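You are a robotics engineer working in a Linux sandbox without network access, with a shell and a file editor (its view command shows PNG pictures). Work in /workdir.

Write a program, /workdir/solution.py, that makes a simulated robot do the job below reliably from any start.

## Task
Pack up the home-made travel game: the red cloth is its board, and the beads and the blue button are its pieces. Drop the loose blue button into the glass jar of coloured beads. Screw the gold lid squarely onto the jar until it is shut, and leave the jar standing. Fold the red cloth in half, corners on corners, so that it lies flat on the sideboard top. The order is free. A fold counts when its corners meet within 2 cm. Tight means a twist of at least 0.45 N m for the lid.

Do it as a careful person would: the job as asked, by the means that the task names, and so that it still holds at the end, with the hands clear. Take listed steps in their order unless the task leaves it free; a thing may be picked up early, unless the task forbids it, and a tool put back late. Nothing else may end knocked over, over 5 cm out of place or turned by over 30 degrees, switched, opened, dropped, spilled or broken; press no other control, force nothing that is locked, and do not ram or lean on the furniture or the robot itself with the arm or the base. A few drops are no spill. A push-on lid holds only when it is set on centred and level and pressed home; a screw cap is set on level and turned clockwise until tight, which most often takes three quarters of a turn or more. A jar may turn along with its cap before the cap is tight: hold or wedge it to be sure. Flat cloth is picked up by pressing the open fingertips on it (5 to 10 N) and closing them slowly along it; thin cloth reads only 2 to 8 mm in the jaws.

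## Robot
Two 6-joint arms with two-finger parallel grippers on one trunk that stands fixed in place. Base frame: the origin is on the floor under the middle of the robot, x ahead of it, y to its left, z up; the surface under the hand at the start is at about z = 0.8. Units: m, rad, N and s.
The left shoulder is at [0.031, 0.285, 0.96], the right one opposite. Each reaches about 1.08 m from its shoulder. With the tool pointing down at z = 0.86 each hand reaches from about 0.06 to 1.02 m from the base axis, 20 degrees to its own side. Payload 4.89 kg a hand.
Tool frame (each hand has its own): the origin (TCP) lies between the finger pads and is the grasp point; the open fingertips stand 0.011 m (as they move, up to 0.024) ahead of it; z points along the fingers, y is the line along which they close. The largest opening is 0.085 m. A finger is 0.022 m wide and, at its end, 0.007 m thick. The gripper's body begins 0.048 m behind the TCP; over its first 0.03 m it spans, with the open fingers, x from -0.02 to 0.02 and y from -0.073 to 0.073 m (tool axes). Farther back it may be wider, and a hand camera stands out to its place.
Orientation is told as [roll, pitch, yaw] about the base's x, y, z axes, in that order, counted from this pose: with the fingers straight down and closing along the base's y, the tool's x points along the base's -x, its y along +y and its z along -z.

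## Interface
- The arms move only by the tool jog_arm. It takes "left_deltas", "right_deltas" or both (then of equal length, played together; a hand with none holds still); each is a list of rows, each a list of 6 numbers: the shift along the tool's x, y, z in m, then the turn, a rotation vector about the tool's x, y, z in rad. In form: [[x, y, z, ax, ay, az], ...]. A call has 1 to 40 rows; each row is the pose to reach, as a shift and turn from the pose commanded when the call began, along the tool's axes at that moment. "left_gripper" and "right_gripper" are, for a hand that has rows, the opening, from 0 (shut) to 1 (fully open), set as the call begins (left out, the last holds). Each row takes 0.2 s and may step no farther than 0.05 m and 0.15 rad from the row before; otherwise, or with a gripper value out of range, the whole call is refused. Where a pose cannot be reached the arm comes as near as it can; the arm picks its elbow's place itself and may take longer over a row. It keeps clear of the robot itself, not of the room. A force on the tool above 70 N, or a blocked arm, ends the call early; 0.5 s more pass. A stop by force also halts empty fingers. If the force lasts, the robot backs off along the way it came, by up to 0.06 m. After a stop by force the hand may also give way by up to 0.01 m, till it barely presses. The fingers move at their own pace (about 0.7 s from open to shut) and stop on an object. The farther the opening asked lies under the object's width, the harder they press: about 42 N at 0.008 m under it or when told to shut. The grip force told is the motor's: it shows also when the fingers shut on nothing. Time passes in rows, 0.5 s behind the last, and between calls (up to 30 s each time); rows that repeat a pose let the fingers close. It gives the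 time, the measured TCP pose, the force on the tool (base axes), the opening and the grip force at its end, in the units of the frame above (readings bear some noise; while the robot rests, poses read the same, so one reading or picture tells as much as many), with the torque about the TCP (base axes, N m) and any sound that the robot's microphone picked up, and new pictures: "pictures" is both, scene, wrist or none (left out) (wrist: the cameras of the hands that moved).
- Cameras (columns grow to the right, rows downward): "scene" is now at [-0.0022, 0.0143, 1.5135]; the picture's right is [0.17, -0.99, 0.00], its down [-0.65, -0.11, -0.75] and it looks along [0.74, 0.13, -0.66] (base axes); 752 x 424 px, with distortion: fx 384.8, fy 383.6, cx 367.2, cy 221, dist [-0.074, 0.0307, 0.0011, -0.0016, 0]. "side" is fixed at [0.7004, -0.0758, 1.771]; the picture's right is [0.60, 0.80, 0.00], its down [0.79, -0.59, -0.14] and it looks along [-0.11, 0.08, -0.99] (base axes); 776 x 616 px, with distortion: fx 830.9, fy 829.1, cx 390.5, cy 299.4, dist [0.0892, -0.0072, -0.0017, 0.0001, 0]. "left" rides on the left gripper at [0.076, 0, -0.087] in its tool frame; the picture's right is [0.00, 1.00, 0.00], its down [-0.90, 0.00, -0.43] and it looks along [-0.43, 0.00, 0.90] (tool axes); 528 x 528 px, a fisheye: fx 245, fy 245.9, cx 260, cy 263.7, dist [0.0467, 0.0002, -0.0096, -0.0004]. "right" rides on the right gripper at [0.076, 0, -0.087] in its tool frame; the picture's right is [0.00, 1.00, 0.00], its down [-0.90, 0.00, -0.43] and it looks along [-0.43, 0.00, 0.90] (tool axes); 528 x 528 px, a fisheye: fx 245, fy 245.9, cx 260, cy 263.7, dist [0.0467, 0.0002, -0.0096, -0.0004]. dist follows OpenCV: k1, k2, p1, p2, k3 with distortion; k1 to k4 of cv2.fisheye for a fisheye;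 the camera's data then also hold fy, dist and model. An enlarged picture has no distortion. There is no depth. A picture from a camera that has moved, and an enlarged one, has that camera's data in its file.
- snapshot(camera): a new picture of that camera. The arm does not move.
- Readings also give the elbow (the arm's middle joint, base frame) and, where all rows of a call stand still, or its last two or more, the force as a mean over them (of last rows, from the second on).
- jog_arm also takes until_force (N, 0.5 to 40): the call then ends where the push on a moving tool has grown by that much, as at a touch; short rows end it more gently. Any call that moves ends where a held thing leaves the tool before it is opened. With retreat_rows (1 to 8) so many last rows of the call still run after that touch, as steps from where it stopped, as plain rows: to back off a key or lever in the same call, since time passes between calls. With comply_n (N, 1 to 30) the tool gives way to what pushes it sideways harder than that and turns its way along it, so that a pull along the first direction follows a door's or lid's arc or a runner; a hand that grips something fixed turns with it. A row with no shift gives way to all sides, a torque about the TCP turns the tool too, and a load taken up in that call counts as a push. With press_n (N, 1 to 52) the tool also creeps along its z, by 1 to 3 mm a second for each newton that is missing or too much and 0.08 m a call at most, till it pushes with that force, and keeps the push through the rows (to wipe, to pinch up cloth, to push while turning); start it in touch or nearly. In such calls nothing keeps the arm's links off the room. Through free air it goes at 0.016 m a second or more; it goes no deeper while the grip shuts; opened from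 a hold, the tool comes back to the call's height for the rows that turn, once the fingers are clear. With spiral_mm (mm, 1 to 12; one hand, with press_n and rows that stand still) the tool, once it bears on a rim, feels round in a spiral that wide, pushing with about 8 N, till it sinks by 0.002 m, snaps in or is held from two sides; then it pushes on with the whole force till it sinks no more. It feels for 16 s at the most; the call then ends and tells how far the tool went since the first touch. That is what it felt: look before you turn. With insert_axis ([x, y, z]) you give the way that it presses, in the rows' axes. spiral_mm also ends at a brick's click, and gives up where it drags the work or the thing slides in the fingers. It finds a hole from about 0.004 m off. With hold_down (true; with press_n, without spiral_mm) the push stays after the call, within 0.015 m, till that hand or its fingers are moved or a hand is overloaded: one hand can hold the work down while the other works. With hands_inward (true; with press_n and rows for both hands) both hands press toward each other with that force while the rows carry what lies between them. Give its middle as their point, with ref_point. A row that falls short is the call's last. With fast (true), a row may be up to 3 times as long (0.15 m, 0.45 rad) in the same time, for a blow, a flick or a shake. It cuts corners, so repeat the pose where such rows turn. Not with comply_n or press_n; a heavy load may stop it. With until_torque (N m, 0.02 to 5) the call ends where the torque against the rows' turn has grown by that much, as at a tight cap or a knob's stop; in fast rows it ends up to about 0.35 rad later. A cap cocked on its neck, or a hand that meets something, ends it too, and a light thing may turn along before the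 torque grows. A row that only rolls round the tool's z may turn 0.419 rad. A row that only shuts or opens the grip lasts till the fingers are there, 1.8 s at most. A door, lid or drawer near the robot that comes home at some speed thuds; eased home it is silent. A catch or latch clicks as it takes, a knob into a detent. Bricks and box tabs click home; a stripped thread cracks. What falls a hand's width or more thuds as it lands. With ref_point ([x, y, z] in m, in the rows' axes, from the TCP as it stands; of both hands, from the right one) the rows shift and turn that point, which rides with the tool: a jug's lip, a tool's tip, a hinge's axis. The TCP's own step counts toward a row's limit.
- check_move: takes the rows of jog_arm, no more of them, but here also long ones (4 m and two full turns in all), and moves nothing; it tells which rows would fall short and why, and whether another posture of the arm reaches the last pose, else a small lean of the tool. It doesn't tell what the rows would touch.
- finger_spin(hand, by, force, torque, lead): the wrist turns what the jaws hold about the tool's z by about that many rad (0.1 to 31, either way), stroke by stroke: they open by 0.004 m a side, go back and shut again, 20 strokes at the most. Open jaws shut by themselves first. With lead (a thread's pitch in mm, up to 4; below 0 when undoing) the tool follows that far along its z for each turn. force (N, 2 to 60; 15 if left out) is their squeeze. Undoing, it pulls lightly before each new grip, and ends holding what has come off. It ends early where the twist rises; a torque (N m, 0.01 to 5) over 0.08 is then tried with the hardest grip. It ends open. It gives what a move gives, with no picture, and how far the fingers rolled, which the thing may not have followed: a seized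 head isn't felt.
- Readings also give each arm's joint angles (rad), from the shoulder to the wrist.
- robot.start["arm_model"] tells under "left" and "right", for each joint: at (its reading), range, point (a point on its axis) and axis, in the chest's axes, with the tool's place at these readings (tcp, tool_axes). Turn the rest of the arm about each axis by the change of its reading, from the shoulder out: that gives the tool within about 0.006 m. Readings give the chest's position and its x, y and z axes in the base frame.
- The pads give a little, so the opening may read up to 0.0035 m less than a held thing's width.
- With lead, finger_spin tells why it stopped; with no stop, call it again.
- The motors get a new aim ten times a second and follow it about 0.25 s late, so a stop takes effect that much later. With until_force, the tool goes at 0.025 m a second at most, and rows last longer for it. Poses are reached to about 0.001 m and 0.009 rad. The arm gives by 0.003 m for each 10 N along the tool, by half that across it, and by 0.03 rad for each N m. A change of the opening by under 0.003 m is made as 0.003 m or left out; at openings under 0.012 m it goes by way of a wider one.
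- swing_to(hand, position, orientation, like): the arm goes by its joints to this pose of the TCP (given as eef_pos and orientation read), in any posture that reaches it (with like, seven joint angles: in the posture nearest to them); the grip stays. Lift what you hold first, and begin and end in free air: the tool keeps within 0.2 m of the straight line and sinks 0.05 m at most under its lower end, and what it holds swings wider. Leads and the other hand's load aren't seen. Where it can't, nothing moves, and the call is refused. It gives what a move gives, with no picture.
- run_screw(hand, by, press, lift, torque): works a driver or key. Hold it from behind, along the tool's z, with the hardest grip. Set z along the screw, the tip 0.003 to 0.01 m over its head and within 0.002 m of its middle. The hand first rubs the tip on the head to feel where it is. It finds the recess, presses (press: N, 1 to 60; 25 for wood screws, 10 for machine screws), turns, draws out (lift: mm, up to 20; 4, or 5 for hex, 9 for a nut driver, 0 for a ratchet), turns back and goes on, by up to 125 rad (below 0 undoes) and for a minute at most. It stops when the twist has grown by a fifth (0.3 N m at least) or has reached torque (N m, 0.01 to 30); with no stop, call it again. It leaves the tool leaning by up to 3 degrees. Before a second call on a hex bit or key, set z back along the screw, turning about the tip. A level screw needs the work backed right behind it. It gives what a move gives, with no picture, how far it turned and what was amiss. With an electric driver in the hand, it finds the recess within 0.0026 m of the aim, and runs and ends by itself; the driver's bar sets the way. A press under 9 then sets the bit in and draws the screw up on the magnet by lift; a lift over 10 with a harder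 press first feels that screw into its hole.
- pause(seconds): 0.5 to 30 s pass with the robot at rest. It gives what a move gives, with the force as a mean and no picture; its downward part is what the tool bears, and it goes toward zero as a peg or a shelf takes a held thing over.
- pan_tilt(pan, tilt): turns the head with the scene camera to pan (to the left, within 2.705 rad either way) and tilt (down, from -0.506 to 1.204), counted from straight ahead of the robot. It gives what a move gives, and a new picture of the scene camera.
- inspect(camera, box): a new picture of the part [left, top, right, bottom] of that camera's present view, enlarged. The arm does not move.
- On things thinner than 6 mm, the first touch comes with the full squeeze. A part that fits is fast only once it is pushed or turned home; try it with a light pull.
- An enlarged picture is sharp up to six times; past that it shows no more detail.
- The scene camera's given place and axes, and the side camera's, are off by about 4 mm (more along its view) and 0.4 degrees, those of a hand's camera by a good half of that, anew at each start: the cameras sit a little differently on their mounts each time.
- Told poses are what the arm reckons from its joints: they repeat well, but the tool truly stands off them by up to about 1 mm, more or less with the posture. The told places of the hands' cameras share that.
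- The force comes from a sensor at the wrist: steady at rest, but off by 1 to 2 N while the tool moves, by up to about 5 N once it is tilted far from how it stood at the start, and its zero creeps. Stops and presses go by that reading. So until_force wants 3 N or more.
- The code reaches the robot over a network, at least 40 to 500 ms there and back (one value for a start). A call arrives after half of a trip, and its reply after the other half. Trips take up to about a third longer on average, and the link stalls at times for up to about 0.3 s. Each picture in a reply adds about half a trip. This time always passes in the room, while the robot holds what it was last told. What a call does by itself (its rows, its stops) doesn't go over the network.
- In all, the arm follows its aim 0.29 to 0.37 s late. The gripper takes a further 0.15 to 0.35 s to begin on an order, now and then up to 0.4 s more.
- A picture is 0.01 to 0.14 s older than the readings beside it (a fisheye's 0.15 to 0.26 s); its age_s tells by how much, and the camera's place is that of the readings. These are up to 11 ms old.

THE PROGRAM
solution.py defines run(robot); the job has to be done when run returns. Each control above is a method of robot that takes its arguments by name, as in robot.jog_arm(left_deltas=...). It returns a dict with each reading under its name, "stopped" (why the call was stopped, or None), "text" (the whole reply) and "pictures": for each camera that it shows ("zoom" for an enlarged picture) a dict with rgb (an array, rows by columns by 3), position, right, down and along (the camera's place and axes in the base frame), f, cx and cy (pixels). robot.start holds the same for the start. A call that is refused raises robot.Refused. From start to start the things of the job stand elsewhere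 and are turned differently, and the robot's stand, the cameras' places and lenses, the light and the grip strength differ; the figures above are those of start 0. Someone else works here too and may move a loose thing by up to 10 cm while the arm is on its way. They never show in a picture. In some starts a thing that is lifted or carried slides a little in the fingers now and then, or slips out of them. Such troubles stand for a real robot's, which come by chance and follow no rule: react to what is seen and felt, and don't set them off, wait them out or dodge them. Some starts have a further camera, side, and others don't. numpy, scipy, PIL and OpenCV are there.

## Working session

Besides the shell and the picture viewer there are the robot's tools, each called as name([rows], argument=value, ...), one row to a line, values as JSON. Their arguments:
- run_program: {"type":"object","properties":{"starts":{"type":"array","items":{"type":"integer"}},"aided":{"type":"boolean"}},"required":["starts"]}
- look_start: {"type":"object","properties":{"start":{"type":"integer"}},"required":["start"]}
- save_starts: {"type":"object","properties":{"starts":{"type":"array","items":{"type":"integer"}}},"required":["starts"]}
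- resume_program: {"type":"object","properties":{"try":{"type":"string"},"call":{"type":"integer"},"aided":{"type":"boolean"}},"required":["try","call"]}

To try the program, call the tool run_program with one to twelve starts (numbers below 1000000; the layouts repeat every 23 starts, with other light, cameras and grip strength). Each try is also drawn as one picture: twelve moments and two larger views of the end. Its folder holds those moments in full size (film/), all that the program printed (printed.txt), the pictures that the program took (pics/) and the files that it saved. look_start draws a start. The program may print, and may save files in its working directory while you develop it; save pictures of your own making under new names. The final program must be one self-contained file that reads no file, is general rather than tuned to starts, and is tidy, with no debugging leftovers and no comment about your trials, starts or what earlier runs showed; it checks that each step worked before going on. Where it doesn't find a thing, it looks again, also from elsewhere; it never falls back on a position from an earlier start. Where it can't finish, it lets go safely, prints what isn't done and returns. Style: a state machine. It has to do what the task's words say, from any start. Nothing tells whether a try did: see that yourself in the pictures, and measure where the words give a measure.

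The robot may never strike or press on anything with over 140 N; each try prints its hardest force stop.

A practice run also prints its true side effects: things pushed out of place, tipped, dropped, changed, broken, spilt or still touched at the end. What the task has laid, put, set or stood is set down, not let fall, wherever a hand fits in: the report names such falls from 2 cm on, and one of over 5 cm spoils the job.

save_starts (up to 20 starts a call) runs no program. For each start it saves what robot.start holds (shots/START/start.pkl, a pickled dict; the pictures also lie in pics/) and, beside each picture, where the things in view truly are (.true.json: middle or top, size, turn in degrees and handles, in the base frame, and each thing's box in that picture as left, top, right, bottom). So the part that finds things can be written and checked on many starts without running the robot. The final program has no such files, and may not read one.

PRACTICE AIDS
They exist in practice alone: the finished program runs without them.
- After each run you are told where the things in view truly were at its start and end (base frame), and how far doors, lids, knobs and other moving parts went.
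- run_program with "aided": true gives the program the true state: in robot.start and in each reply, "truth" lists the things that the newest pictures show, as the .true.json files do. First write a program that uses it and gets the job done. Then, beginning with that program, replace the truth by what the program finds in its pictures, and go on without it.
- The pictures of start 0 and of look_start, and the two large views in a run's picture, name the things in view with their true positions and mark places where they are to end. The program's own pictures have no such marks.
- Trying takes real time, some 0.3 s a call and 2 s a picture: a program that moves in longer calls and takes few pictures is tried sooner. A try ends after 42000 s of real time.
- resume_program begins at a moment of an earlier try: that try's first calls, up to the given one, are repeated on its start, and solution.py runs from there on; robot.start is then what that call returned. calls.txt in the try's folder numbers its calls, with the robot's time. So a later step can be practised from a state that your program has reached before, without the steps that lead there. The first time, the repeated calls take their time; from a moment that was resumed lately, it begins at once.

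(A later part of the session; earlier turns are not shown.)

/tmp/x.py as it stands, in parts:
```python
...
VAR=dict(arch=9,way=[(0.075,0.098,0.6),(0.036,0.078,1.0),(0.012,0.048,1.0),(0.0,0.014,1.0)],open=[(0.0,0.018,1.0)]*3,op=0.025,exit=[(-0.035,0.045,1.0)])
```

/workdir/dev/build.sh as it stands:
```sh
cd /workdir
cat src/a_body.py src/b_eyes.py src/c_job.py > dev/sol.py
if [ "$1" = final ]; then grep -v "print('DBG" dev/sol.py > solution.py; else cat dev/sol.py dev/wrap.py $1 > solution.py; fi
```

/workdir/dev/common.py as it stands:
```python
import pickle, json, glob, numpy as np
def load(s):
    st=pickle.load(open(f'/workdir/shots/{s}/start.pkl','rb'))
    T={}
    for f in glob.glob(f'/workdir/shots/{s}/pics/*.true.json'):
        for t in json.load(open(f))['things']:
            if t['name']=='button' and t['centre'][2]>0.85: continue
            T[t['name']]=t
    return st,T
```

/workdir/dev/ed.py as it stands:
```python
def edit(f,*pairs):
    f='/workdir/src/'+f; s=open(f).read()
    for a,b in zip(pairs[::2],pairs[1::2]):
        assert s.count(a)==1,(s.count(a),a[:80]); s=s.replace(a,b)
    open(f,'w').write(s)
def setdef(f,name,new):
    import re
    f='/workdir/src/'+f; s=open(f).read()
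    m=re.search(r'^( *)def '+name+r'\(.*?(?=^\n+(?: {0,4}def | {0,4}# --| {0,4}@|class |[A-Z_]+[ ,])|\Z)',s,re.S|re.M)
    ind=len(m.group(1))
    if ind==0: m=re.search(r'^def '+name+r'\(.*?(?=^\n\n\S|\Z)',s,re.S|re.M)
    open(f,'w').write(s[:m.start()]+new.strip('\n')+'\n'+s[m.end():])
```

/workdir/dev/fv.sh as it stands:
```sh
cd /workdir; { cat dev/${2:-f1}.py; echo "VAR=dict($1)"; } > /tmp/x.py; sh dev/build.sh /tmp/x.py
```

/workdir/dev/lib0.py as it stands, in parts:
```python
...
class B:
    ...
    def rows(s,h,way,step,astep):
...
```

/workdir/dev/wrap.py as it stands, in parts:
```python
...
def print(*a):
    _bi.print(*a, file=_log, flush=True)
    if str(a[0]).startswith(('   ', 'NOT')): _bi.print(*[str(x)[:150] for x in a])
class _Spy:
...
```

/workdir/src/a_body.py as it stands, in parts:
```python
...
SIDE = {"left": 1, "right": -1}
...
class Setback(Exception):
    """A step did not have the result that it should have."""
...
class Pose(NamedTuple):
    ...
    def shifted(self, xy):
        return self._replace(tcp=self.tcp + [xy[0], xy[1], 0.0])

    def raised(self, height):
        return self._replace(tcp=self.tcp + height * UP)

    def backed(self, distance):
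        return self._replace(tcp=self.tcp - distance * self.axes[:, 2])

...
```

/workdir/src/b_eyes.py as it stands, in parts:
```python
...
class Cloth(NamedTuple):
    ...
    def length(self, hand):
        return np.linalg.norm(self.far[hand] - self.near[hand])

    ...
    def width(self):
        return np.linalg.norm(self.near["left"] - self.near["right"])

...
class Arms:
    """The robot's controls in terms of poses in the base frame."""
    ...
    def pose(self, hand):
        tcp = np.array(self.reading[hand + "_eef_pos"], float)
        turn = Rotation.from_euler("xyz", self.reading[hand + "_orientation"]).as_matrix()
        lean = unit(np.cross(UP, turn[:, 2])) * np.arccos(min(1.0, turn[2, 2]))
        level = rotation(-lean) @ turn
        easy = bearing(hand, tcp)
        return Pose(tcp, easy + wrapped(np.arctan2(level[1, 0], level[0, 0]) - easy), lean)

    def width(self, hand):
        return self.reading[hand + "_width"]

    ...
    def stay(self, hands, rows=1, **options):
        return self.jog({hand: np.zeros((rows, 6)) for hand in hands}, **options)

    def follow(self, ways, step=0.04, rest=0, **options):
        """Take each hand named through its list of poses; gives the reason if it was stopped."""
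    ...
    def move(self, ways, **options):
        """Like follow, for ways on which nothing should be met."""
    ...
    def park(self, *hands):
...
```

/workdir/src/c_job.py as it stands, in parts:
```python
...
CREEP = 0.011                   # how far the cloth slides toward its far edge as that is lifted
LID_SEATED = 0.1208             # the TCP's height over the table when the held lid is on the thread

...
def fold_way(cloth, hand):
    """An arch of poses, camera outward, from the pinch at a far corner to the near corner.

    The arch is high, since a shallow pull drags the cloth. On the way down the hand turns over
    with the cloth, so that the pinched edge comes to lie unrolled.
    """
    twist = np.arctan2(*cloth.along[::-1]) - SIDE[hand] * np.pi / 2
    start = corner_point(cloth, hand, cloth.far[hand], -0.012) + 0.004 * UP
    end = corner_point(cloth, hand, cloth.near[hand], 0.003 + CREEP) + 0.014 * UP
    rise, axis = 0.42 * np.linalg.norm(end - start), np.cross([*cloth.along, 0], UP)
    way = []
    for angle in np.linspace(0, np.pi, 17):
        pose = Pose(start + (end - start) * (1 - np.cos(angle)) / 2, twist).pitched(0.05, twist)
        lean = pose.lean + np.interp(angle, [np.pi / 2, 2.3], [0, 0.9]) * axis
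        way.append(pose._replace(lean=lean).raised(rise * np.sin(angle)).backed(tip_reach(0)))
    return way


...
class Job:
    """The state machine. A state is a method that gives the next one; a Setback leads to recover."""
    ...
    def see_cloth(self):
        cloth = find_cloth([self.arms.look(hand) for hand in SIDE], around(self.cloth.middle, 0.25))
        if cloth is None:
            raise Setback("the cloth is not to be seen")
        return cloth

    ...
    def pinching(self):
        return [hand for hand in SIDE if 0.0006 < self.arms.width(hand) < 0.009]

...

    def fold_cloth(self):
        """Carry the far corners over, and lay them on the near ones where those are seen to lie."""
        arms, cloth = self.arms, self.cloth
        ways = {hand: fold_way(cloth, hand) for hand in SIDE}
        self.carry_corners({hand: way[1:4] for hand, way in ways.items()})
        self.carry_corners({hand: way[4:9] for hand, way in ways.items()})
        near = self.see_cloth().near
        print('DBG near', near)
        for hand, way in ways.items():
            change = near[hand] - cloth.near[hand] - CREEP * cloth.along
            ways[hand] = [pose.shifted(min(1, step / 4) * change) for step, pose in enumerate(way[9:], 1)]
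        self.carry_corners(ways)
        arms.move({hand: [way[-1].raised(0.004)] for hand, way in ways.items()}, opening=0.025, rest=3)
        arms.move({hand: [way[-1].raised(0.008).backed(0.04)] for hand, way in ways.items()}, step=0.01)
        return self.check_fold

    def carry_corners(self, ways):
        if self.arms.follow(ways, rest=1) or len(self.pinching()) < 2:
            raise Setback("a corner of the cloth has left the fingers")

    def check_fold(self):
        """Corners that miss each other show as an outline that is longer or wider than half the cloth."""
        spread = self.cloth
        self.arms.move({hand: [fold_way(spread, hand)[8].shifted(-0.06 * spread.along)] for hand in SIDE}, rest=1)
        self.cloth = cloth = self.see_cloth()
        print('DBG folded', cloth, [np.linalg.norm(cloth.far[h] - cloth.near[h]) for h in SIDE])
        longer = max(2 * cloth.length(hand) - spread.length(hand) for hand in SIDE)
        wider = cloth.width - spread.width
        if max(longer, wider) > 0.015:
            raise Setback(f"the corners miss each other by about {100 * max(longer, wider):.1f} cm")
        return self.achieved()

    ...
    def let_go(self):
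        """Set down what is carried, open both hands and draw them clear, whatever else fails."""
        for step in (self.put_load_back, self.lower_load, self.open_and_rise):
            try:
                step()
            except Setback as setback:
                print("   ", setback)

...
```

View /workdir/runs/022_start14/film.png

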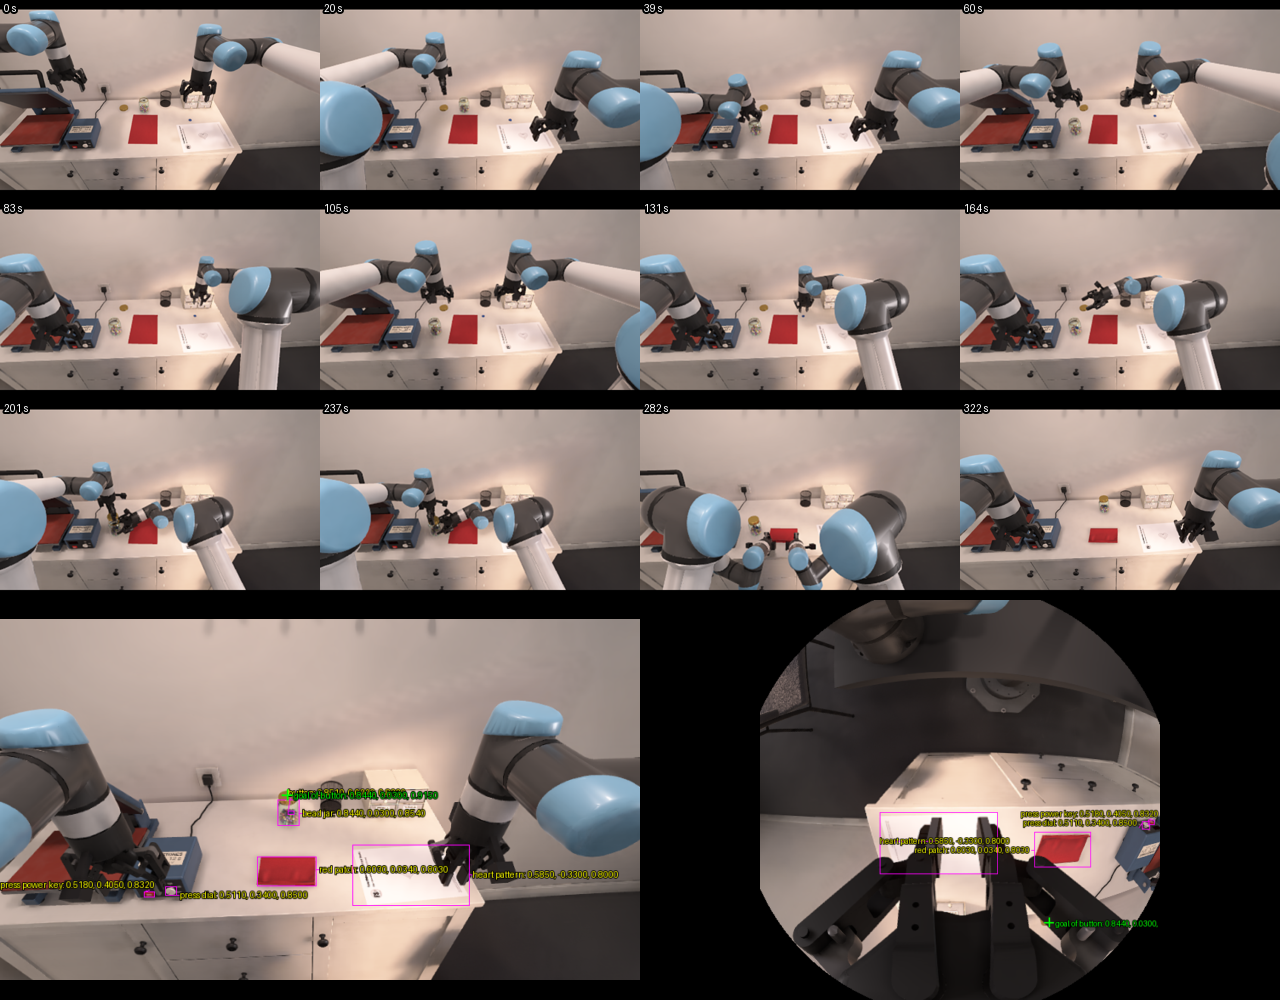

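```bash
cd /workdir; cat > dev/sum.sh <<'E'
for r in "$@"; do echo "$(basename $r): $(awk '/^[0-9]+ s: /{st=$3; t=$1} /^    |^NOT/{gsub(/^ +/,""); sub(/a move was stopped: stopped in /,""); sub(/; the comm.*/,""); if($0 !~ /N m after/) printf "[%s@%s %s] ", st, t, substr($0,1,70)} /hardest press/{h=$0} END{print h}' $r/log.txt)"; done
E
sh dev/sum.sh runs/01[345]_* runs/022* | cut -c1-400
```

```text
013_start0: [seat_lid@127 the lid does not sit squarely in the fingers] [seat_lid@224 the lid does not sit squarely in the fingers] [seat_lid@320 the lid does not sit squarely in the fingers] [seat_lid@420 the lid does not sit squarely in the fingers] [seat_lid@522 the lid does not sit squarely in the fingers] [seat_lid@621 the lid does not sit squarely in the fingers] [pinch_cloth@677 the cloth d
013_start17: [draw_button_out@40 the button is not to be seen where it was] [drop_button@100 row 24 (right hand): the held thing left the tool] [drop_button@144 row 6 (left hand): the held thing left the tool] [tighten_lid@277 twist 0.69 N m, drawn down by 1.5 mm] [pinch_cloth@297 the cloth does not lie open] [pinch_cloth@327 the cloth does not lie open] [pinch_cloth@354 the cloth does not lie ope
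013_start5: [bring_jar@14 row 7 (left hand): the held thing left the tool] [bring_jar@52 row 10 (left hand): the held thing left the tool] [drop_button@134 row 25 (right hand): the held thing left the tool] [pick_button@159 the jaws read 0.0 mm, which is not the button] [pick_button@198 the jaws read 0.0 mm, which is not the button] [pick_button@237 the jaws read 0.0 mm, which is not the button] [
014_start0: [tighten_lid@173 twist 0.66 N m, drawn down by 1.3 mm] [fold_cloth@216 the cloth is not to be seen] [pinch_cloth@247 the cloth does not lie open] [pinch_cloth@281 the cloth does not lie open] [pinch_cloth@315 the cloth does not lie open] [pinch_cloth@349 the cloth does not lie open] [pinch_cloth@383 the cloth does not lie open] [finish@445 NOT done: the cloth is folded] 
014_start10: [pick_button@50 the button is 9.5 cm from where it was] [tighten_lid@251 twist 0.66 N m, drawn down by 1.7 mm] [fold_cloth@299 the cloth is not to be seen] [pinch_cloth@333 the cloth does not lie open] [pinch_cloth@369 the cloth does not lie open] [pinch_cloth@406 the cloth does not lie open] [pinch_cloth@442 the cloth does not lie open] [pinch_cloth@477 the cloth does not lie open] [
014_start18: [drop_button@58 row 22 (right hand): the held thing left the tool] [tighten_lid@205 twist 0.66 N m, drawn down by 2.0 mm] [fold_cloth@244 the cloth is not to be seen] [pinch_cloth@272 the cloth does not lie open] [pinch_cloth@301 the cloth does not lie open] [pinch_cloth@330 the cloth does not lie open] [pinch_cloth@358 the cloth does not lie open] [pinch_cloth@387 the cloth does not 
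014_start3: [bring_jar@14 the jar is 1.6 cm from where it was] [seat_lid@188 the lid has not sunk onto the thread] [tighten_lid@358 twist 0.68 N m, drawn down by 6.6 mm] [pinch_cloth@379 a move was refused: row 1 steps farther than a row can; nothing moved] [survey@387 the left hand fell short of its goal] [pinch_cloth@413 the left hand fell short of its goal] [survey@417 the left hand fell short 
014_start5: [tighten_lid@184 twist 0.71 N m, drawn down by 3.0 mm] [fold_cloth@224 the cloth is not to be seen] [pinch_cloth@252 the cloth does not lie open] [pinch_cloth@281 the cloth does not lie open] [pinch_cloth@309 the cloth does not lie open] [pinch_cloth@338 the cloth does not lie open] [pinch_cloth@366 the cloth does not lie open] [finish@422 NOT done: the cloth is folded] 
014_start9: [seat_lid@138 the lid has slid in the fingers] [recover@146 row 15 (left hand): the arm was blocked] [recover@146 row 3 (left hand): the arm was blocked] [hold_jar@179 there is no room to hold the jar where it stands] [tighten_lid@318 twist 0.70 N m, drawn down by 2.2 mm] [fold_cloth@361 the cloth is not to be seen] [pinch_cloth@390 the cloth does not lie open] [pinch_cloth@421 the clo
015_start12: [drop_button@89 row 25 (right hand): the held thing left the tool] 
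015_start13: [pick_button@44 the jaws read 0.0 mm, which is not the button] 
015_start3: [draw_button_out@43 the button is not to be seen where it was] [draw_button_out@69 the button is not to be seen where it was] [draw_button_out@101 the button is not to be seen where it was] [draw_button_out@133 the button is not to be seen where it was] [draw_button_out@165 the button is not to be seen where it was] [draw_button_out@197 the button is not to be seen where it was] [retur
015_start5: [drop_button@62 row 15 (right hand): the held thing left the tool] 
015_start8: [draw_button_out@47 the button is not to be seen where it was] [draw_button_out@74 the button is not to be seen where it was] [screw_lid@242 the left hand fell short of its goal] [hold_jar@278 the jar has not been found] 
015_start9: 
022_start10: 
022_start14: [pick_button@42 the button is not to be seen where it was] [drop_button@93 row 17 (right hand): the held thing left the tool] 
022_start22: 
022_start3: [drop_button@78 row 7 (right hand): the held thing left the tool] [pick_button@100 the button is not to be seen where it was] 
022_start6: [seat_lid@116 the lid has slid in the fingers] 
022_start8: 
```

```bash
cd /workdir/dev; python3 - <<'E'
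from ed import *
A,B,C='a_body.py','b_eyes.py','c_job.py'
edit(C,'0.003 + CREEP','0.006 + CREEP')
setdef(C,'fold_cloth','''    def fold_cloth(self):
        """Carry the far corners over, and lay them on the near ones where those are seen to lie."""
        arms, cloth = self.arms, self.cloth
        ways = {hand: fold_way(cloth, hand) for hand in SIDE}
        self.carry_corners(ways, slice(1, 4))
        self.carry_corners(ways, slice(4, 9))
        near = self.see_cloth().near
        print('DBG near', near)
        for hand, way in ways.items():
            change = near[hand] - cloth.near[hand] - CREEP * cloth.along
            way[9:] = [pose.shifted(min(1, step / 4) * change) for step, pose in enumerate(way[9:], 1)]
        self.carry_corners(ways, slice(9, None))
        arms.move({hand: [way[-1].raised(0.004)] for hand, way in ways.items()}, opening=0.025, rest=3)
        arms.move({hand: [way[-1].raised(0.008).backed(0.04)] for hand, way in ways.items()}, step=0.01)
        return self.check_fold
''')
setdef(C,'carry_corners','''    def carry_corners(self, ways, stretch):
        """Take the corners along a stretch of their ways. If one is lost, the other is laid back."""
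        arms = self.arms
        if arms.follow({hand: way[stretch] for hand, way in ways.items()}, rest=1) or len(self.pinching()) < 2:
            reached = np.argmin([np.linalg.norm(pose.tcp - arms.pose("left").tcp) for pose in ways["left"]])
            arms.follow({hand: way[reached::-1] for hand, way in ways.items()})
            raise Setback("a corner of the cloth has left the fingers")
''')
edit(C,'''        longer = max(2 * cloth.length(hand) - spread.length(hand) for hand in SIDE)
        wider = cloth.width - spread.width
        if max(longer, wider) > 0.015:
            raise Setback(f"the corners miss each other by about {100 * max(longer, wider):.1f} cm")
''','''        miss = max(cloth.width - spread.width,
                   *(abs(2 * cloth.length(hand) + BENDS - spread.length(hand)) for hand in SIDE))
        if miss > 0.018:
            raise Setback(f"the corners miss each other by about {100 * miss:.1f} cm")
''','LID_SEATED = 0.1208 ','''BENDS = 0.019                   # the length of cloth that goes into the fold and the pinched edge
LID_SEATED = 0.1208 ''')
E
cat > f2.py <<'E'


def run(robot):
    job = Job(_Spy(robot)); arms = job.arms
    cloth = job.cloth = Cloth(dict(left=np.array([0.502,0.022]), right=np.array([0.49,-0.145])), dict(left=np.array([0.75,0.005]), right=np.array([0.738,-0.163])))
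    ways = {hand: fold_way(cloth, hand) for hand in SIDE}
    ims=[]
    def look(): ims.append(cv2.resize(robot.inspect(camera='scene', box=[380,160,620,400])['pictures']['zoom']['rgb'][..., ::-1],(400,400)))
    arms.follow({h: w[9:VAR['at']+1] for h, w in ways.items()})
    arms.stay(['right'], rows=3, opening=0.02); look()
    arms.follow({hand: way[VAR['at']::-1] for hand, way in ways.items()}); look()
    job.let_go(); arms.park(*SIDE); look()
    cv2.imwrite('m.png', np.hstack(ims))
E
sh fv.sh "at=10" f2
```

```text
(no output)
```

resume_program(try="022_start8", call=110)

```text
start 8: the program ran to its end; ended at 274 s after 11 calls; force stops 0; side effects: none; picture: runs/023_start8/film.png
truly, at the start (base frame, m): button middle [0.909, -0.126, 0.802], turned 104.0 degrees; bead jar middle [0.805, -0.06, 0.854], turned 49.0 degrees; red patch middle [0.62, -0.07, 0.8], its own corners [[0.489, -0.146, 0.8], [0.739, -0.164, 0.8], [0.751, 0.006, 0.8], [0.501, 0.023, 0.8]], 100% lying open; sideboard top top [0.67, 0.1, 0.8], turned -90.0 degrees; press dial middle [0.461, 0.24, 0.85], turned to 0.0 degrees (shut 0.0, open 270.0); heart pattern middle [0.535, -0.43, 0.8], its own corners [[0.425, -0.285, 0.8], [0.435, -0.582, 0.8], [0.645, -0.575, 0.8], [0.635, -0.278, 0.8]], 100% lying open; press power key middle [0.468, 0.305, 0.832], slid to -0.0 (shut 0.0, open 0.002); small buttons drawer middle [0.851, -0.409, 0.885], slid to 0.0 (shut 0.0, open 0.09); thread spool middle [0.82, -0.491, 0.892], turned -90.0 degrees; pot lid middle [0.824, -0.397, 0.83], turned -90.0 degrees; press platen middle [0.637, 0.52, 1.048], turned to 55.0 degrees (shut 0.0, open 55.0); small thread drawer middle [0.851, -0.511, 0.885], slid to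 0.0 (shut 0.0, open 0.09); trimmings box middle [0.855, -0.46, 0.864], turned -90.0 degrees; pen pot middle [0.86, -0.23, 0.849], turned -90.0 degrees; heat press middle [0.623, 0.435, 0.867], turned -90.0 degrees; small stones drawer middle [0.851, -0.409, 0.822], slid to 0.0 (shut 0.0, open 0.09)
truly, at the end (base frame, m): button middle [0.592, 0.092, 0.832], turned 55.0 degrees; bead jar middle [0.591, 0.102, 0.854], turned 48.0 degrees; red patch middle [0.629, -0.066, 0.802], its own corners [[0.497, -0.139, 0.8], [0.727, -0.155, 0.807], [0.741, 0.005, 0.801], [0.514, 0.03, 0.8]], 96% lying open; sideboard top top [0.67, 0.1, 0.8], turned -90.0 degrees; press dial middle [0.461, 0.24, 0.85], turned to 0.0 degrees (shut 0.0, open 270.0); press power key middle [0.468, 0.305, 0.832], slid to -0.0 (shut 0.0, open 0.002); lid middle [0.591, 0.102, 0.904], turned 130.0 degrees; press platen middle [0.637, 0.52, 1.048], turned to 55.0 degrees (shut 0.0, open 55.0); heart pattern middle [0.535, -0.43, 0.8], its own corners [[0.425, -0.285, 0.8], [0.435, -0.582, 0.8], [0.645, -0.575, 0.8], [0.635, -0.278, 0.8]], 100% lying open; heat press middle [0.623, 0.435, 0.867], turned -90.0 degrees
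truly, parts that move: press dial turns from 0 (shut) to 270 (open) degrees: 0 at the start, 0 to 0 on the way, 0 at the end; press power key slides from 0 (shut) to 2 (open) mm: -0 at the start, -0 to -0 on the way, -0 at the end; small buttons drawer slides from 0 (shut) to 90 (open) mm: 0 at the start, 0 to 0 on the way, 0 at the end; press platen turns from 0 (shut) to 55 (open) degrees: 55 at the start, 55 to 55 on the way, 55 at the end; small thread drawer slides from 0 (shut) to 90 (open) mm: 0 at the start, 0 to 0 on the way, 0 at the end; small stones drawer slides from 0 (shut) to 90 (open) mm: 0 at the start, 0 to 0 on the way, 0 at the end; small spares drawer slides from 0 (shut) to 90 (open) mm: 0 at the start, 0 to 0 on the way, 0 at the end; top sideboard drawer slides from 0 (shut) to 408 (open) mm: 0 at the start, 0 to 0 on the way, 0 at the end
```

View /workdir/runs/023_start8/m.png

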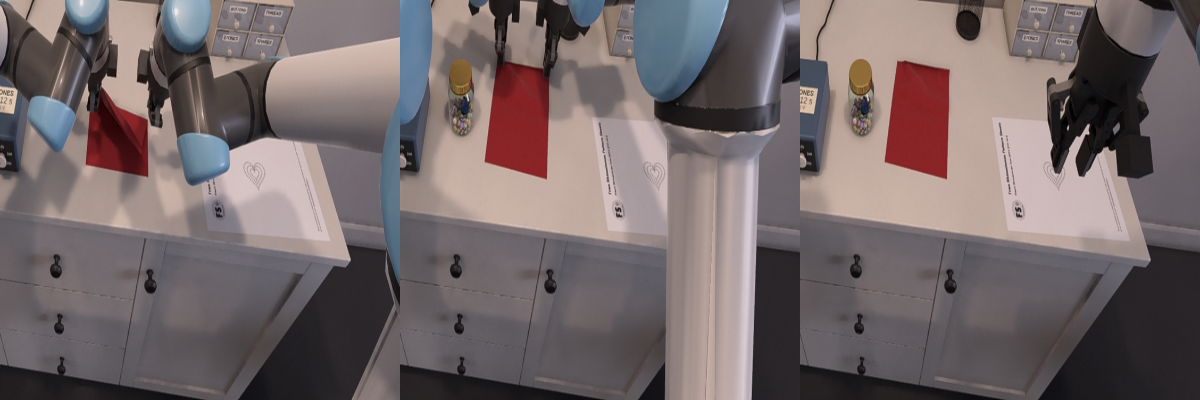

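```bash
cd /workdir/dev; cat > mkfault.py <<'E'
import sys
from common import load
F=eval(sys.argv[1]); keys={tuple(np_ for np_ in [round(x,2) for x in load(s)[0]['left_eef_pos']+load(s)[0]['right_eef_pos']]):f for s,f in F.items()}
print(f'''

FAULTS={keys!r}
import sys as _sys
_jog=Arms.jog
_fired=[]
def _fjog(self, rows, opening=None, **options):
    st=self.robot.start; me=np.r_[st['left_eef_pos'],st['right_eef_pos']]
    faults=FAULTS[min(FAULTS,key=lambda k:np.linalg.norm(me-k))]
    fr=_sys._getframe(); names=[]
    while fr: names.append(fr.f_code.co_name); fr=fr.f_back
    n=len(next(iter(rows.values())))
    for f in faults:
        state,share=f
        if f not in _fired and state in names and ('carry' in names or 'carry_corners' in names) and n>8:
            _fired.append(f); k=max(1,int(n*share))
            _jog(self,{{h:list(r[:k]) for h,r in rows.items()}})
            h=list(rows)[-1]; print('    FAULT',f,self.pose(h).tcp)
            _jog(self,{{h:np.zeros((2,6))}},self.width(h)+0.014); _jog(self,{{h:np.zeros((1,6))}},0 if 'jar' not in state else None)
            self.reading=dict(self.reading,stopped='injected'); return 'injected'
    return _jog(self,rows,opening,**options)
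Arms.jog=_fjog
''')
E
python3 mkfault.py "{0:[('bring_jar',0.5),('drop_button',0.85),('seat_lid',0.3),('fold_cloth',0.3),('return_jar',0.5)], 1:[('drop_button',0.75),('seat_lid',0.75),('fold_cloth',0.7)], 2:[('drop_button',0.92),('seat_lid',0.85)], 4:[('drop_button',0.5),('seat_lid',0.9)], 7:[('drop_button',0.8),('seat_lid',0.65)], 11:[('drop_button',0.95),('seat_lid',0.97)]}" > /tmp/x.py; cd ..; sh dev/build.sh /tmp/x.py; python3 -c "import solution"
```

```text
(no output)
```

run_program(starts=[0,1,2,4,7,11], aided=true)

```text
start 0: the program ran to its end; ended at 579 s after 277 calls; force stops 0; side effects: button on the floor; picture: runs/024_start0/film.png
truly, at the start (base frame, m): button middle [0.713, -0.184, 0.802], turned -161.0 degrees; bead jar middle [0.814, 0.03, 0.854], turned -67.0 degrees; red patch middle [0.62, -0.02, 0.8], its own corners [[0.489, -0.096, 0.8], [0.739, -0.114, 0.8], [0.751, 0.056, 0.8], [0.501, 0.073, 0.8]], 100% lying open; sideboard top top [0.67, 0.15, 0.8], turned -90.0 degrees; press dial middle [0.461, 0.29, 0.85], turned to 0.0 degrees (shut 0.0, open 270.0); press power key middle [0.468, 0.355, 0.832], slid to -0.0 (shut 0.0, open 0.002); press platen middle [0.637, 0.57, 1.048], turned to 55.0 degrees (shut 0.0, open 55.0); heat press middle [0.623, 0.485, 0.867], turned -90.0 degrees; heart pattern middle [0.535, -0.38, 0.8], its own corners [[0.425, -0.235, 0.8], [0.435, -0.532, 0.8], [0.645, -0.525, 0.8], [0.635, -0.228, 0.8]], 100% lying open; lid middle [0.82, 0.13, 0.807], turned -90.0 degrees
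truly, at the end (base frame, m): 
truly, parts that move: press dial turns from 0 (shut) to 270 (open) degrees: 0 at the start, 0 to 0 on the way, 0 at the end; press power key slides from 0 (shut) to 2 (open) mm: -0 at the start, -0 to -0 on the way, -0 at the end; press platen turns from 0 (shut) to 55 (open) degrees: 55 at the start, 55 to 55 on the way, 55 at the end; small buttons drawer slides from 0 (shut) to 90 (open) mm: 0 at the start, 0 to 0 on the way, 0 at the end; small stones drawer slides from 0 (shut) to 90 (open) mm: 0 at the start, 0 to 0 on the way, 0 at the end; small thread drawer slides from 0 (shut) to 90 (open) mm: 0 at the start, 0 to 0 on the way, 0 at the end; small spares drawer slides from 0 (shut) to 90 (open) mm: 0 at the start, 0 to 0 on the way, 0 at the end; top sideboard drawer slides from 0 (shut) to 408 (open) mm: 0 at the start, 0 to 0 on the way, 0 at the end
    FAULT ('bring_jar', 0.5) [0.708  0.0871 0.9391]
    a move was stopped: injected
    FAULT ('drop_button', 0.85) [0.6649 0.1606 0.9443]
    a move was stopped: injected
    the left hand fell short of its goal
    the left hand fell short of its goal
    the left hand fell short of its goal
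    the left hand fell short of its goal
    the left hand fell short of its goal
    FAULT ('seat_lid', 0.3) [0.7559 0.1537 0.8467]
    a move was stopped: injected
    0.70 N m after 0.70 turns
    FAULT ('fold_cloth', 0.3) [ 0.5745 -0.0888  0.9196]
    a corner of the cloth has left the fingers
    FAULT ('return_jar', 0.5) [0.6925 0.0948 0.9394]
    a move was stopped: injected
NOT done: the button is in the jar

start 1: the program ran to its end; ended at 514 s after 230 calls; force stops 0; side effects: none; picture: runs/024_start1/film.png
truly, at the start (base frame, m): button middle [0.847, -0.107, 0.802], turned -113.0 degrees; bead jar middle [0.914, -0.029, 0.854], turned -109.0 degrees; red patch middle [0.67, -0.02, 0.8], its own corners [[0.539, -0.096, 0.8], [0.789, -0.114, 0.8], [0.801, 0.056, 0.8], [0.551, 0.073, 0.8]], 100% lying open; sideboard top top [0.72, 0.15, 0.8], turned -90.0 degrees; press dial middle [0.511, 0.29, 0.85], turned to 0.0 degrees (shut 0.0, open 270.0); heart pattern middle [0.585, -0.38, 0.8], its own corners [[0.475, -0.235, 0.8], [0.485, -0.532, 0.8], [0.695, -0.525, 0.8], [0.685, -0.228, 0.8]], 100% lying open; press power key middle [0.518, 0.355, 0.832], slid to -0.0 (shut 0.0, open 0.002); press platen middle [0.687, 0.57, 1.048], turned to 55.0 degrees (shut 0.0, open 55.0)
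truly, at the end (base frame, m): button middle [0.912, -0.029, 0.835], turned -179.0 degrees; bead jar middle [0.916, -0.028, 0.854], turned -114.0 degrees; red patch middle [0.608, -0.004, 0.803], its own corners [[0.556, -0.085, 0.8], [0.563, -0.077, 0.804], [0.586, 0.082, 0.807], [0.573, 0.084, 0.8]], 43% lying open; sideboard top top [0.72, 0.15, 0.8], turned -90.0 degrees; press dial middle [0.511, 0.29, 0.85], turned to 0.0 degrees (shut 0.0, open 270.0); press power key middle [0.518, 0.355, 0.832], slid to -0.0 (shut 0.0, open 0.002); heart pattern middle [0.585, -0.38, 0.8], its own corners [[0.475, -0.235, 0.8], [0.485, -0.532, 0.8], [0.695, -0.525, 0.8], [0.685, -0.228, 0.8]], 100% lying open; heat press middle [0.673, 0.485, 0.867], turned -90.0 degrees
truly, parts that move: press dial turns from 0 (shut) to 270 (open) degrees: 0 at the start, 0 to 0 on the way, 0 at the end; press power key slides from 0 (shut) to 2 (open) mm: -0 at the start, -0 to -0 on the way, -0 at the end; press platen turns from 0 (shut) to 55 (open) degrees: 55 at the start, 55 to 55 on the way, 55 at the end; small buttons drawer slides from 0 (shut) to 90 (open) mm: 0 at the start, 0 to 0 on the way, 0 at the end; small stones drawer slides from 0 (shut) to 90 (open) mm: 0 at the start, 0 to 0 on the way, 0 at the end; small thread drawer slides from 0 (shut) to 90 (open) mm: 0 at the start, 0 to 0 on the way, 0 at the end; small spares drawer slides from 0 (shut) to 90 (open) mm: 0 at the start, 0 to 0 on the way, 0 at the end; top sideboard drawer slides from 0 (shut) to 408 (open) mm: 0 at the start, 0 to 0 on the way, 0 at the end
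    FAULT ('drop_button', 0.75) [0.7233 0.1623 0.9061]
    a move was stopped: injected
    FAULT ('seat_lid', 0.75) [0.6989 0.1611 0.9461]
    a move was stopped: injected
    0.68 N m after 0.70 turns
    FAULT ('fold_cloth', 0.7) [ 0.5578 -0.0827  0.8794]
    a corner of the cloth has left the fingers

start 2: the program ran to its end; ended at 1033 s after 438 calls; force stops 0; side effects: none; picture: runs/024_start2/film.png
truly, at the start (base frame, m): button middle [0.667, -0.219, 0.802], turned 22.0 degrees; bead jar middle [0.841, -0.058, 0.854], turned 164.0 degrees; red patch middle [0.62, -0.07, 0.8], its own corners [[0.489, -0.146, 0.8], [0.739, -0.164, 0.8], [0.751, 0.006, 0.8], [0.501, 0.023, 0.8]], 100% lying open; sideboard top top [0.67, 0.1, 0.8], turned -90.0 degrees; press dial middle [0.461, 0.24, 0.85], turned to 0.0 degrees (shut 0.0, open 270.0); press power key middle [0.468, 0.305, 0.832], slid to -0.0 (shut 0.0, open 0.002); press platen middle [0.637, 0.52, 1.048], turned to 55.0 degrees (shut 0.0, open 55.0); heart pattern middle [0.535, -0.43, 0.8], its own corners [[0.425, -0.285, 0.8], [0.435, -0.582, 0.8], [0.645, -0.575, 0.8], [0.635, -0.278, 0.8]], 100% lying open; heat press middle [0.623, 0.435, 0.867], turned -90.0 degrees
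truly, at the end (base frame, m): button middle [0.866, -0.063, 0.833], turned -76.0 degrees; bead jar middle [0.861, -0.056, 0.854], turned 172.0 degrees; red patch middle [0.561, -0.068, 0.803], its own corners [[0.505, -0.149, 0.8], [0.51, -0.146, 0.806], [0.521, 0.02, 0.811], [0.519, 0.02, 0.8]], 47% lying open; sideboard top top [0.67, 0.1, 0.8], turned -90.0 degrees; press dial middle [0.461, 0.24, 0.85], turned to 0.0 degrees (shut 0.0, open 270.0); press power key middle [0.468, 0.305, 0.832], slid to -0.0 (shut 0.0, open 0.002); heart pattern middle [0.535, -0.43, 0.8], its own corners [[0.425, -0.285, 0.8], [0.435, -0.582, 0.8], [0.645, -0.575, 0.8], [0.635, -0.278, 0.8]], 100% lying open; press platen middle [0.637, 0.52, 1.048], turned to 55.0 degrees (shut 0.0, open 55.0); heat press middle [0.623, 0.435, 0.867], turned -90.0 degrees
truly, parts that move: press dial turns from 0 (shut) to 270 (open) degrees: 0 at the start, 0 to 0 on the way, 0 at the end; press power key slides from 0 (shut) to 2 (open) mm: -0 at the start, -0 to -0 on the way, -0 at the end; press platen turns from 0 (shut) to 55 (open) degrees: 55 at the start, 55 to 55 on the way, 55 at the end; small buttons drawer slides from 0 (shut) to 90 (open) mm: 0 at the start, 0 to 0 on the way, 0 at the end; small stones drawer slides from 0 (shut) to 90 (open) mm: 0 at the start, 0 to 0 on the way, 0 at the end; small thread drawer slides from 0 (shut) to 90 (open) mm: 0 at the start, 0 to 0 on the way, 0 at the end; small spares drawer slides from 0 (shut) to 90 (open) mm: 0 at the start, 0 to 0 on the way, 0 at the end; top sideboard drawer slides from 0 (shut) to 408 (open) mm: 0 at the start, 0 to 0 on the way, 0 at the end
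    FAULT ('drop_button', 0.92) [ 0.6948 -0.0726  0.8491]
    a move was stopped: injected
    FAULT ('seat_lid', 0.85) [0.6161 0.0979 0.9474]
    a move was stopped: injected
    the lid has not sunk onto the thread
    the lid has not sunk onto the thread
    the lid has not sunk onto the thread
    the lid has not sunk onto the thread
    the lid has not sunk onto the thread
    there is no room for the fold
    there is no room for the fold
    a move was stopped: stopped in row 5 (left hand): the held thing left the tool; the commanded pose is now the measured one
NOT done: the lid is screwed shut

start 4: the program ran to its end; ended at 840 s after 356 calls; force stops 0; side effects: none; picture: runs/024_start4/film.png
truly, at the start (base frame, m): button middle [0.78, -0.158, 0.802], turned 133.0 degrees; bead jar middle [0.837, 0.034, 0.854], turned 29.0 degrees; red patch middle [0.62, -0.02, 0.8], its own corners [[0.489, -0.096, 0.8], [0.739, -0.114, 0.8], [0.751, 0.056, 0.8], [0.501, 0.074, 0.8]], 100% lying open; sideboard top top [0.67, 0.15, 0.8], turned -90.0 degrees; press dial middle [0.461, 0.29, 0.85], turned to 0.0 degrees (shut 0.0, open 270.0); press power key middle [0.468, 0.355, 0.832], slid to -0.0 (shut 0.0, open 0.002); press platen middle [0.637, 0.57, 1.048], turned to 55.0 degrees (shut 0.0, open 55.0)
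truly, at the end (base frame, m): button middle [0.821, 0.043, 0.833], turned 71.0 degrees; bead jar middle [0.837, 0.034, 0.854], turned 33.0 degrees; red patch middle [0.558, -0.018, 0.802], its own corners [[0.502, -0.099, 0.8], [0.503, -0.097, 0.815], [0.513, 0.069, 0.808], [0.515, 0.071, 0.8]], 48% lying open; sideboard top top [0.67, 0.15, 0.8], turned -90.0 degrees; press dial middle [0.461, 0.29, 0.85], turned to 0.0 degrees (shut 0.0, open 270.0); press power key middle [0.468, 0.355, 0.832], slid to -0.0 (shut 0.0, open 0.002); heart pattern middle [0.535, -0.38, 0.8], its own corners [[0.425, -0.235, 0.8], [0.435, -0.532, 0.8], [0.645, -0.525, 0.8], [0.635, -0.228, 0.8]], 100% lying open; heat press middle [0.622, 0.485, 0.867], turned -90.0 degrees; press platen middle [0.637, 0.57, 1.048], turned to 55.0 degrees (shut 0.0, open 55.0)
truly, parts that move: press dial turns from 0 (shut) to 270 (open) degrees: 0 at the start, 0 to 0 on the way, 0 at the end; press power key slides from 0 (shut) to 2 (open) mm: -0 at the start, -0 to -0 on the way, -0 at the end; press platen turns from 0 (shut) to 55 (open) degrees: 55 at the start, 55 to 55 on the way, 55 at the end; small buttons drawer slides from 0 (shut) to 90 (open) mm: 0 at the start, 0 to 0 on the way, 0 at the end; small stones drawer slides from 0 (shut) to 90 (open) mm: 0 at the start, 0 to 0 on the way, 0 at the end; small thread drawer slides from 0 (shut) to 90 (open) mm: 0 at the start, 0 to 0 on the way, 0 at the end; small spares drawer slides from 0 (shut) to 90 (open) mm: 0 at the start, 0 to 0 on the way, 0 at the end; top sideboard drawer slides from 0 (shut) to 408 (open) mm: 0 at the start, 0 to 0 on the way, 0 at the end
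    FAULT ('drop_button', 0.5) [0.7386 0.1182 0.8478]
    a move was stopped: injected
    FAULT ('seat_lid', 0.9) [0.6076 0.1556 0.9459]
    a move was stopped: injected
    the lid has not sunk onto the thread
    the lid has not sunk onto the thread
    the lid has not sunk onto the thread
    the lid has not sunk onto the thread
    the lid has not sunk onto the thread
NOT done: the lid is screwed shut

start 7: the program ran to its end; ended at 1077 s after 475 calls; force stops 0; side effects: none; picture: runs/024_start7/film.png
truly, at the start (base frame, m): button middle [0.498, -0.149, 0.802], turned -51.0 degrees; bead jar middle [0.813, 0.068, 0.854], turned -14.0 degrees; red patch middle [0.62, 0.03, 0.8], its own corners [[0.489, -0.046, 0.8], [0.739, -0.064, 0.8], [0.751, 0.106, 0.8], [0.501, 0.123, 0.8]], 100% lying open; sideboard top top [0.67, 0.2, 0.8], turned -90.0 degrees; press platen middle [0.637, 0.62, 1.048], turned to 55.0 degrees (shut 0.0, open 55.0); heart pattern middle [0.535, -0.33, 0.8], its own corners [[0.425, -0.185, 0.8], [0.435, -0.482, 0.8], [0.645, -0.475, 0.8], [0.635, -0.178, 0.8]], 100% lying open; press dial middle [0.461, 0.34, 0.85], turned to 0.0 degrees (shut 0.0, open 270.0); press power key middle [0.468, 0.405, 0.832], slid to -0.0 (shut 0.0, open 0.002); heat press middle [0.623, 0.535, 0.867], turned -90.0 degrees; thread spool middle [0.82, -0.391, 0.892], turned -90.0 degrees; small buttons drawer middle [0.851, -0.309, 0.885], slid to 0.0 (shut 0.0, open 0.09)
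truly, at the end (base frame, m): button middle [0.566, 0.159, 0.802], turned 60.0 degrees; bead jar middle [0.814, 0.069, 0.854], turned -20.0 degrees; red patch middle [0.557, 0.036, 0.803], its own corners [[0.502, -0.046, 0.8], [0.503, -0.042, 0.818], [0.517, 0.124, 0.811], [0.515, 0.124, 0.8]], 48% lying open; sideboard top top [0.67, 0.2, 0.8], turned -90.0 degrees; press dial middle [0.461, 0.34, 0.85], turned to 0.0 degrees (shut 0.0, open 270.0); press power key middle [0.468, 0.405, 0.832], slid to -0.0 (shut 0.0, open 0.002); heart pattern middle [0.535, -0.33, 0.8], its own corners [[0.425, -0.185, 0.8], [0.435, -0.482, 0.8], [0.645, -0.475, 0.8], [0.635, -0.178, 0.8]], 100% lying open; heat press middle [0.623, 0.535, 0.867], turned -90.0 degrees
truly, parts that move: press platen turns from 0 (shut) to 55 (open) degrees: 55 at the start, 55 to 55 on the way, 55 at the end; press dial turns from 0 (shut) to 270 (open) degrees: 0 at the start, 0 to 0 on the way, 0 at the end; press power key slides from 0 (shut) to 2 (open) mm: -0 at the start, -0 to -0 on the way, -0 at the end; small buttons drawer slides from 0 (shut) to 90 (open) mm: 0 at the start, 0 to 0 on the way, 0 at the end; small stones drawer slides from 0 (shut) to 90 (open) mm: 0 at the start, 0 to 0 on the way, 0 at the end; small thread drawer slides from 0 (shut) to 90 (open) mm: 0 at the start, 0 to 0 on the way, 0 at the end; small spares drawer slides from 0 (shut) to 90 (open) mm: 0 at the start, 0 to 0 on the way, 0 at the end; top sideboard drawer slides from 0 (shut) to 408 (open) mm: 0 at the start, 0 to 0 on the way, 0 at the end
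    a move was stopped: stopped in row 12 (left hand): the held thing left the tool; the commanded pose is now the measured one
    a move was stopped: stopped in row 13 (left hand): the held thing left the tool; the commanded pose is now the measured one
    FAULT ('drop_button', 0.8) [0.5628 0.1515 0.951 ]
    a move was stopped: injected
    the left hand fell short of its goal
    the left hand fell short of its goal
    the left hand fell short of its goal
    the left hand fell short of its goal
    the left hand fell short of its goal
    FAULT ('seat_lid', 0.65) [0.68   0.2198 0.9467]
    a move was stopped: injected
    the lid has not sunk onto the thread
    the lid has not sunk onto the thread
    the lid has not sunk onto the thread
    the lid has not sunk onto the thread
    the lid has not sunk onto the thread
    a move was stopped: stopped in row 13 (left hand): the held thing left the tool; the commanded pose is now the measured one
NOT done: the button is in the jar
NOT done: the lid is screwed shut

start 11: the program ran to its end; ended at 526 s after 298 calls; force stops 0; side effects: bead jar was pushed out of place; picture: runs/024_start11/film.png
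truly, at the start (base frame, m): button middle [0.525, -0.204, 0.802], turned -48.0 degrees; bead jar middle [0.781, -0.219, 0.854], turned 68.0 degrees; red patch middle [0.67, -0.02, 0.8], its own corners [[0.539, -0.096, 0.8], [0.789, -0.114, 0.8], [0.801, 0.056, 0.8], [0.551, 0.073, 0.8]], 100% lying open; sideboard top top [0.72, 0.15, 0.8], turned -90.0 degrees; press dial middle [0.511, 0.29, 0.85], turned to 0.0 degrees (shut 0.0, open 270.0); press power key middle [0.518, 0.355, 0.832], slid to -0.0 (shut 0.0, open 0.002); heart pattern middle [0.585, -0.38, 0.8], its own corners [[0.475, -0.235, 0.8], [0.485, -0.532, 0.8], [0.695, -0.525, 0.8], [0.685, -0.228, 0.8]], 100% lying open
truly, at the end (base frame, m): button middle [0.624, 0.162, 0.835], turned -94.0 degrees; bead jar middle [0.641, 0.153, 0.854], turned 68.0 degrees; red patch middle [0.605, -0.023, 0.803], its own corners [[0.549, -0.103, 0.8], [0.553, -0.104, 0.812], [0.556, 0.063, 0.808], [0.562, 0.067, 0.8]], 47% lying open; sideboard top top [0.72, 0.15, 0.8], turned -90.0 degrees; press dial middle [0.511, 0.29, 0.85], turned to 0.0 degrees (shut 0.0, open 270.0); press power key middle [0.518, 0.355, 0.832], slid to -0.0 (shut 0.0, open 0.002); lid middle [0.641, 0.153, 0.907], turned 33.0 degrees; heart pattern middle [0.585, -0.38, 0.8], its own corners [[0.475, -0.235, 0.8], [0.485, -0.532, 0.8], [0.695, -0.525, 0.8], [0.685, -0.228, 0.8]], 100% lying open; heat press middle [0.673, 0.485, 0.867], turned -90.0 degrees
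truly, parts that move: press dial turns from 0 (shut) to 270 (open) degrees: 0 at the start, 0 to 0 on the way, 0 at the end; press power key slides from 0 (shut) to 2 (open) mm: -0 at the start, -0 to -0 on the way, -0 at the end; small buttons drawer slides from 0 (shut) to 90 (open) mm: 0 at the start, 0 to 0 on the way, 0 at the end; small stones drawer slides from 0 (shut) to 90 (open) mm: 0 at the start, 0 to 0 on the way, 0 at the end; small thread drawer slides from 0 (shut) to 90 (open) mm: 0 at the start, 0 to 0 on the way, 0 at the end; small spares drawer slides from 0 (shut) to 90 (open) mm: 0 at the start, 0 to 0 on the way, 0 at the end; top sideboard drawer slides from 0 (shut) to 408 (open) mm: 0 at the start, 0 to 0 on the way, 0 at the end; press platen turns from 0 (shut) to 55 (open) degrees: 55 at the start, 55 to 55 on the way, 55 at the end
    FAULT ('drop_button', 0.95) [0.6567 0.1604 0.9603]
    a move was stopped: injected
    the button has not been found
    the button has not been found
    the button has not been found
    the button has not been found
    the button has not been found
    FAULT ('seat_lid', 0.97) [0.6391 0.1529 0.9464]
    a move was stopped: injected
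    the lid has not been found
    the lid has not been found
    the lid has not been found
    the lid has not been found
    the lid has not been found
    the jar has not been found
    the jar has not been found
    the jar has not been found
    the jar has not been found
    the jar has not been found
    the jar has not been found
NOT done: the button is in the jar
NOT done: the lid is screwed shut
NOT done: the jar stands in its own place
```

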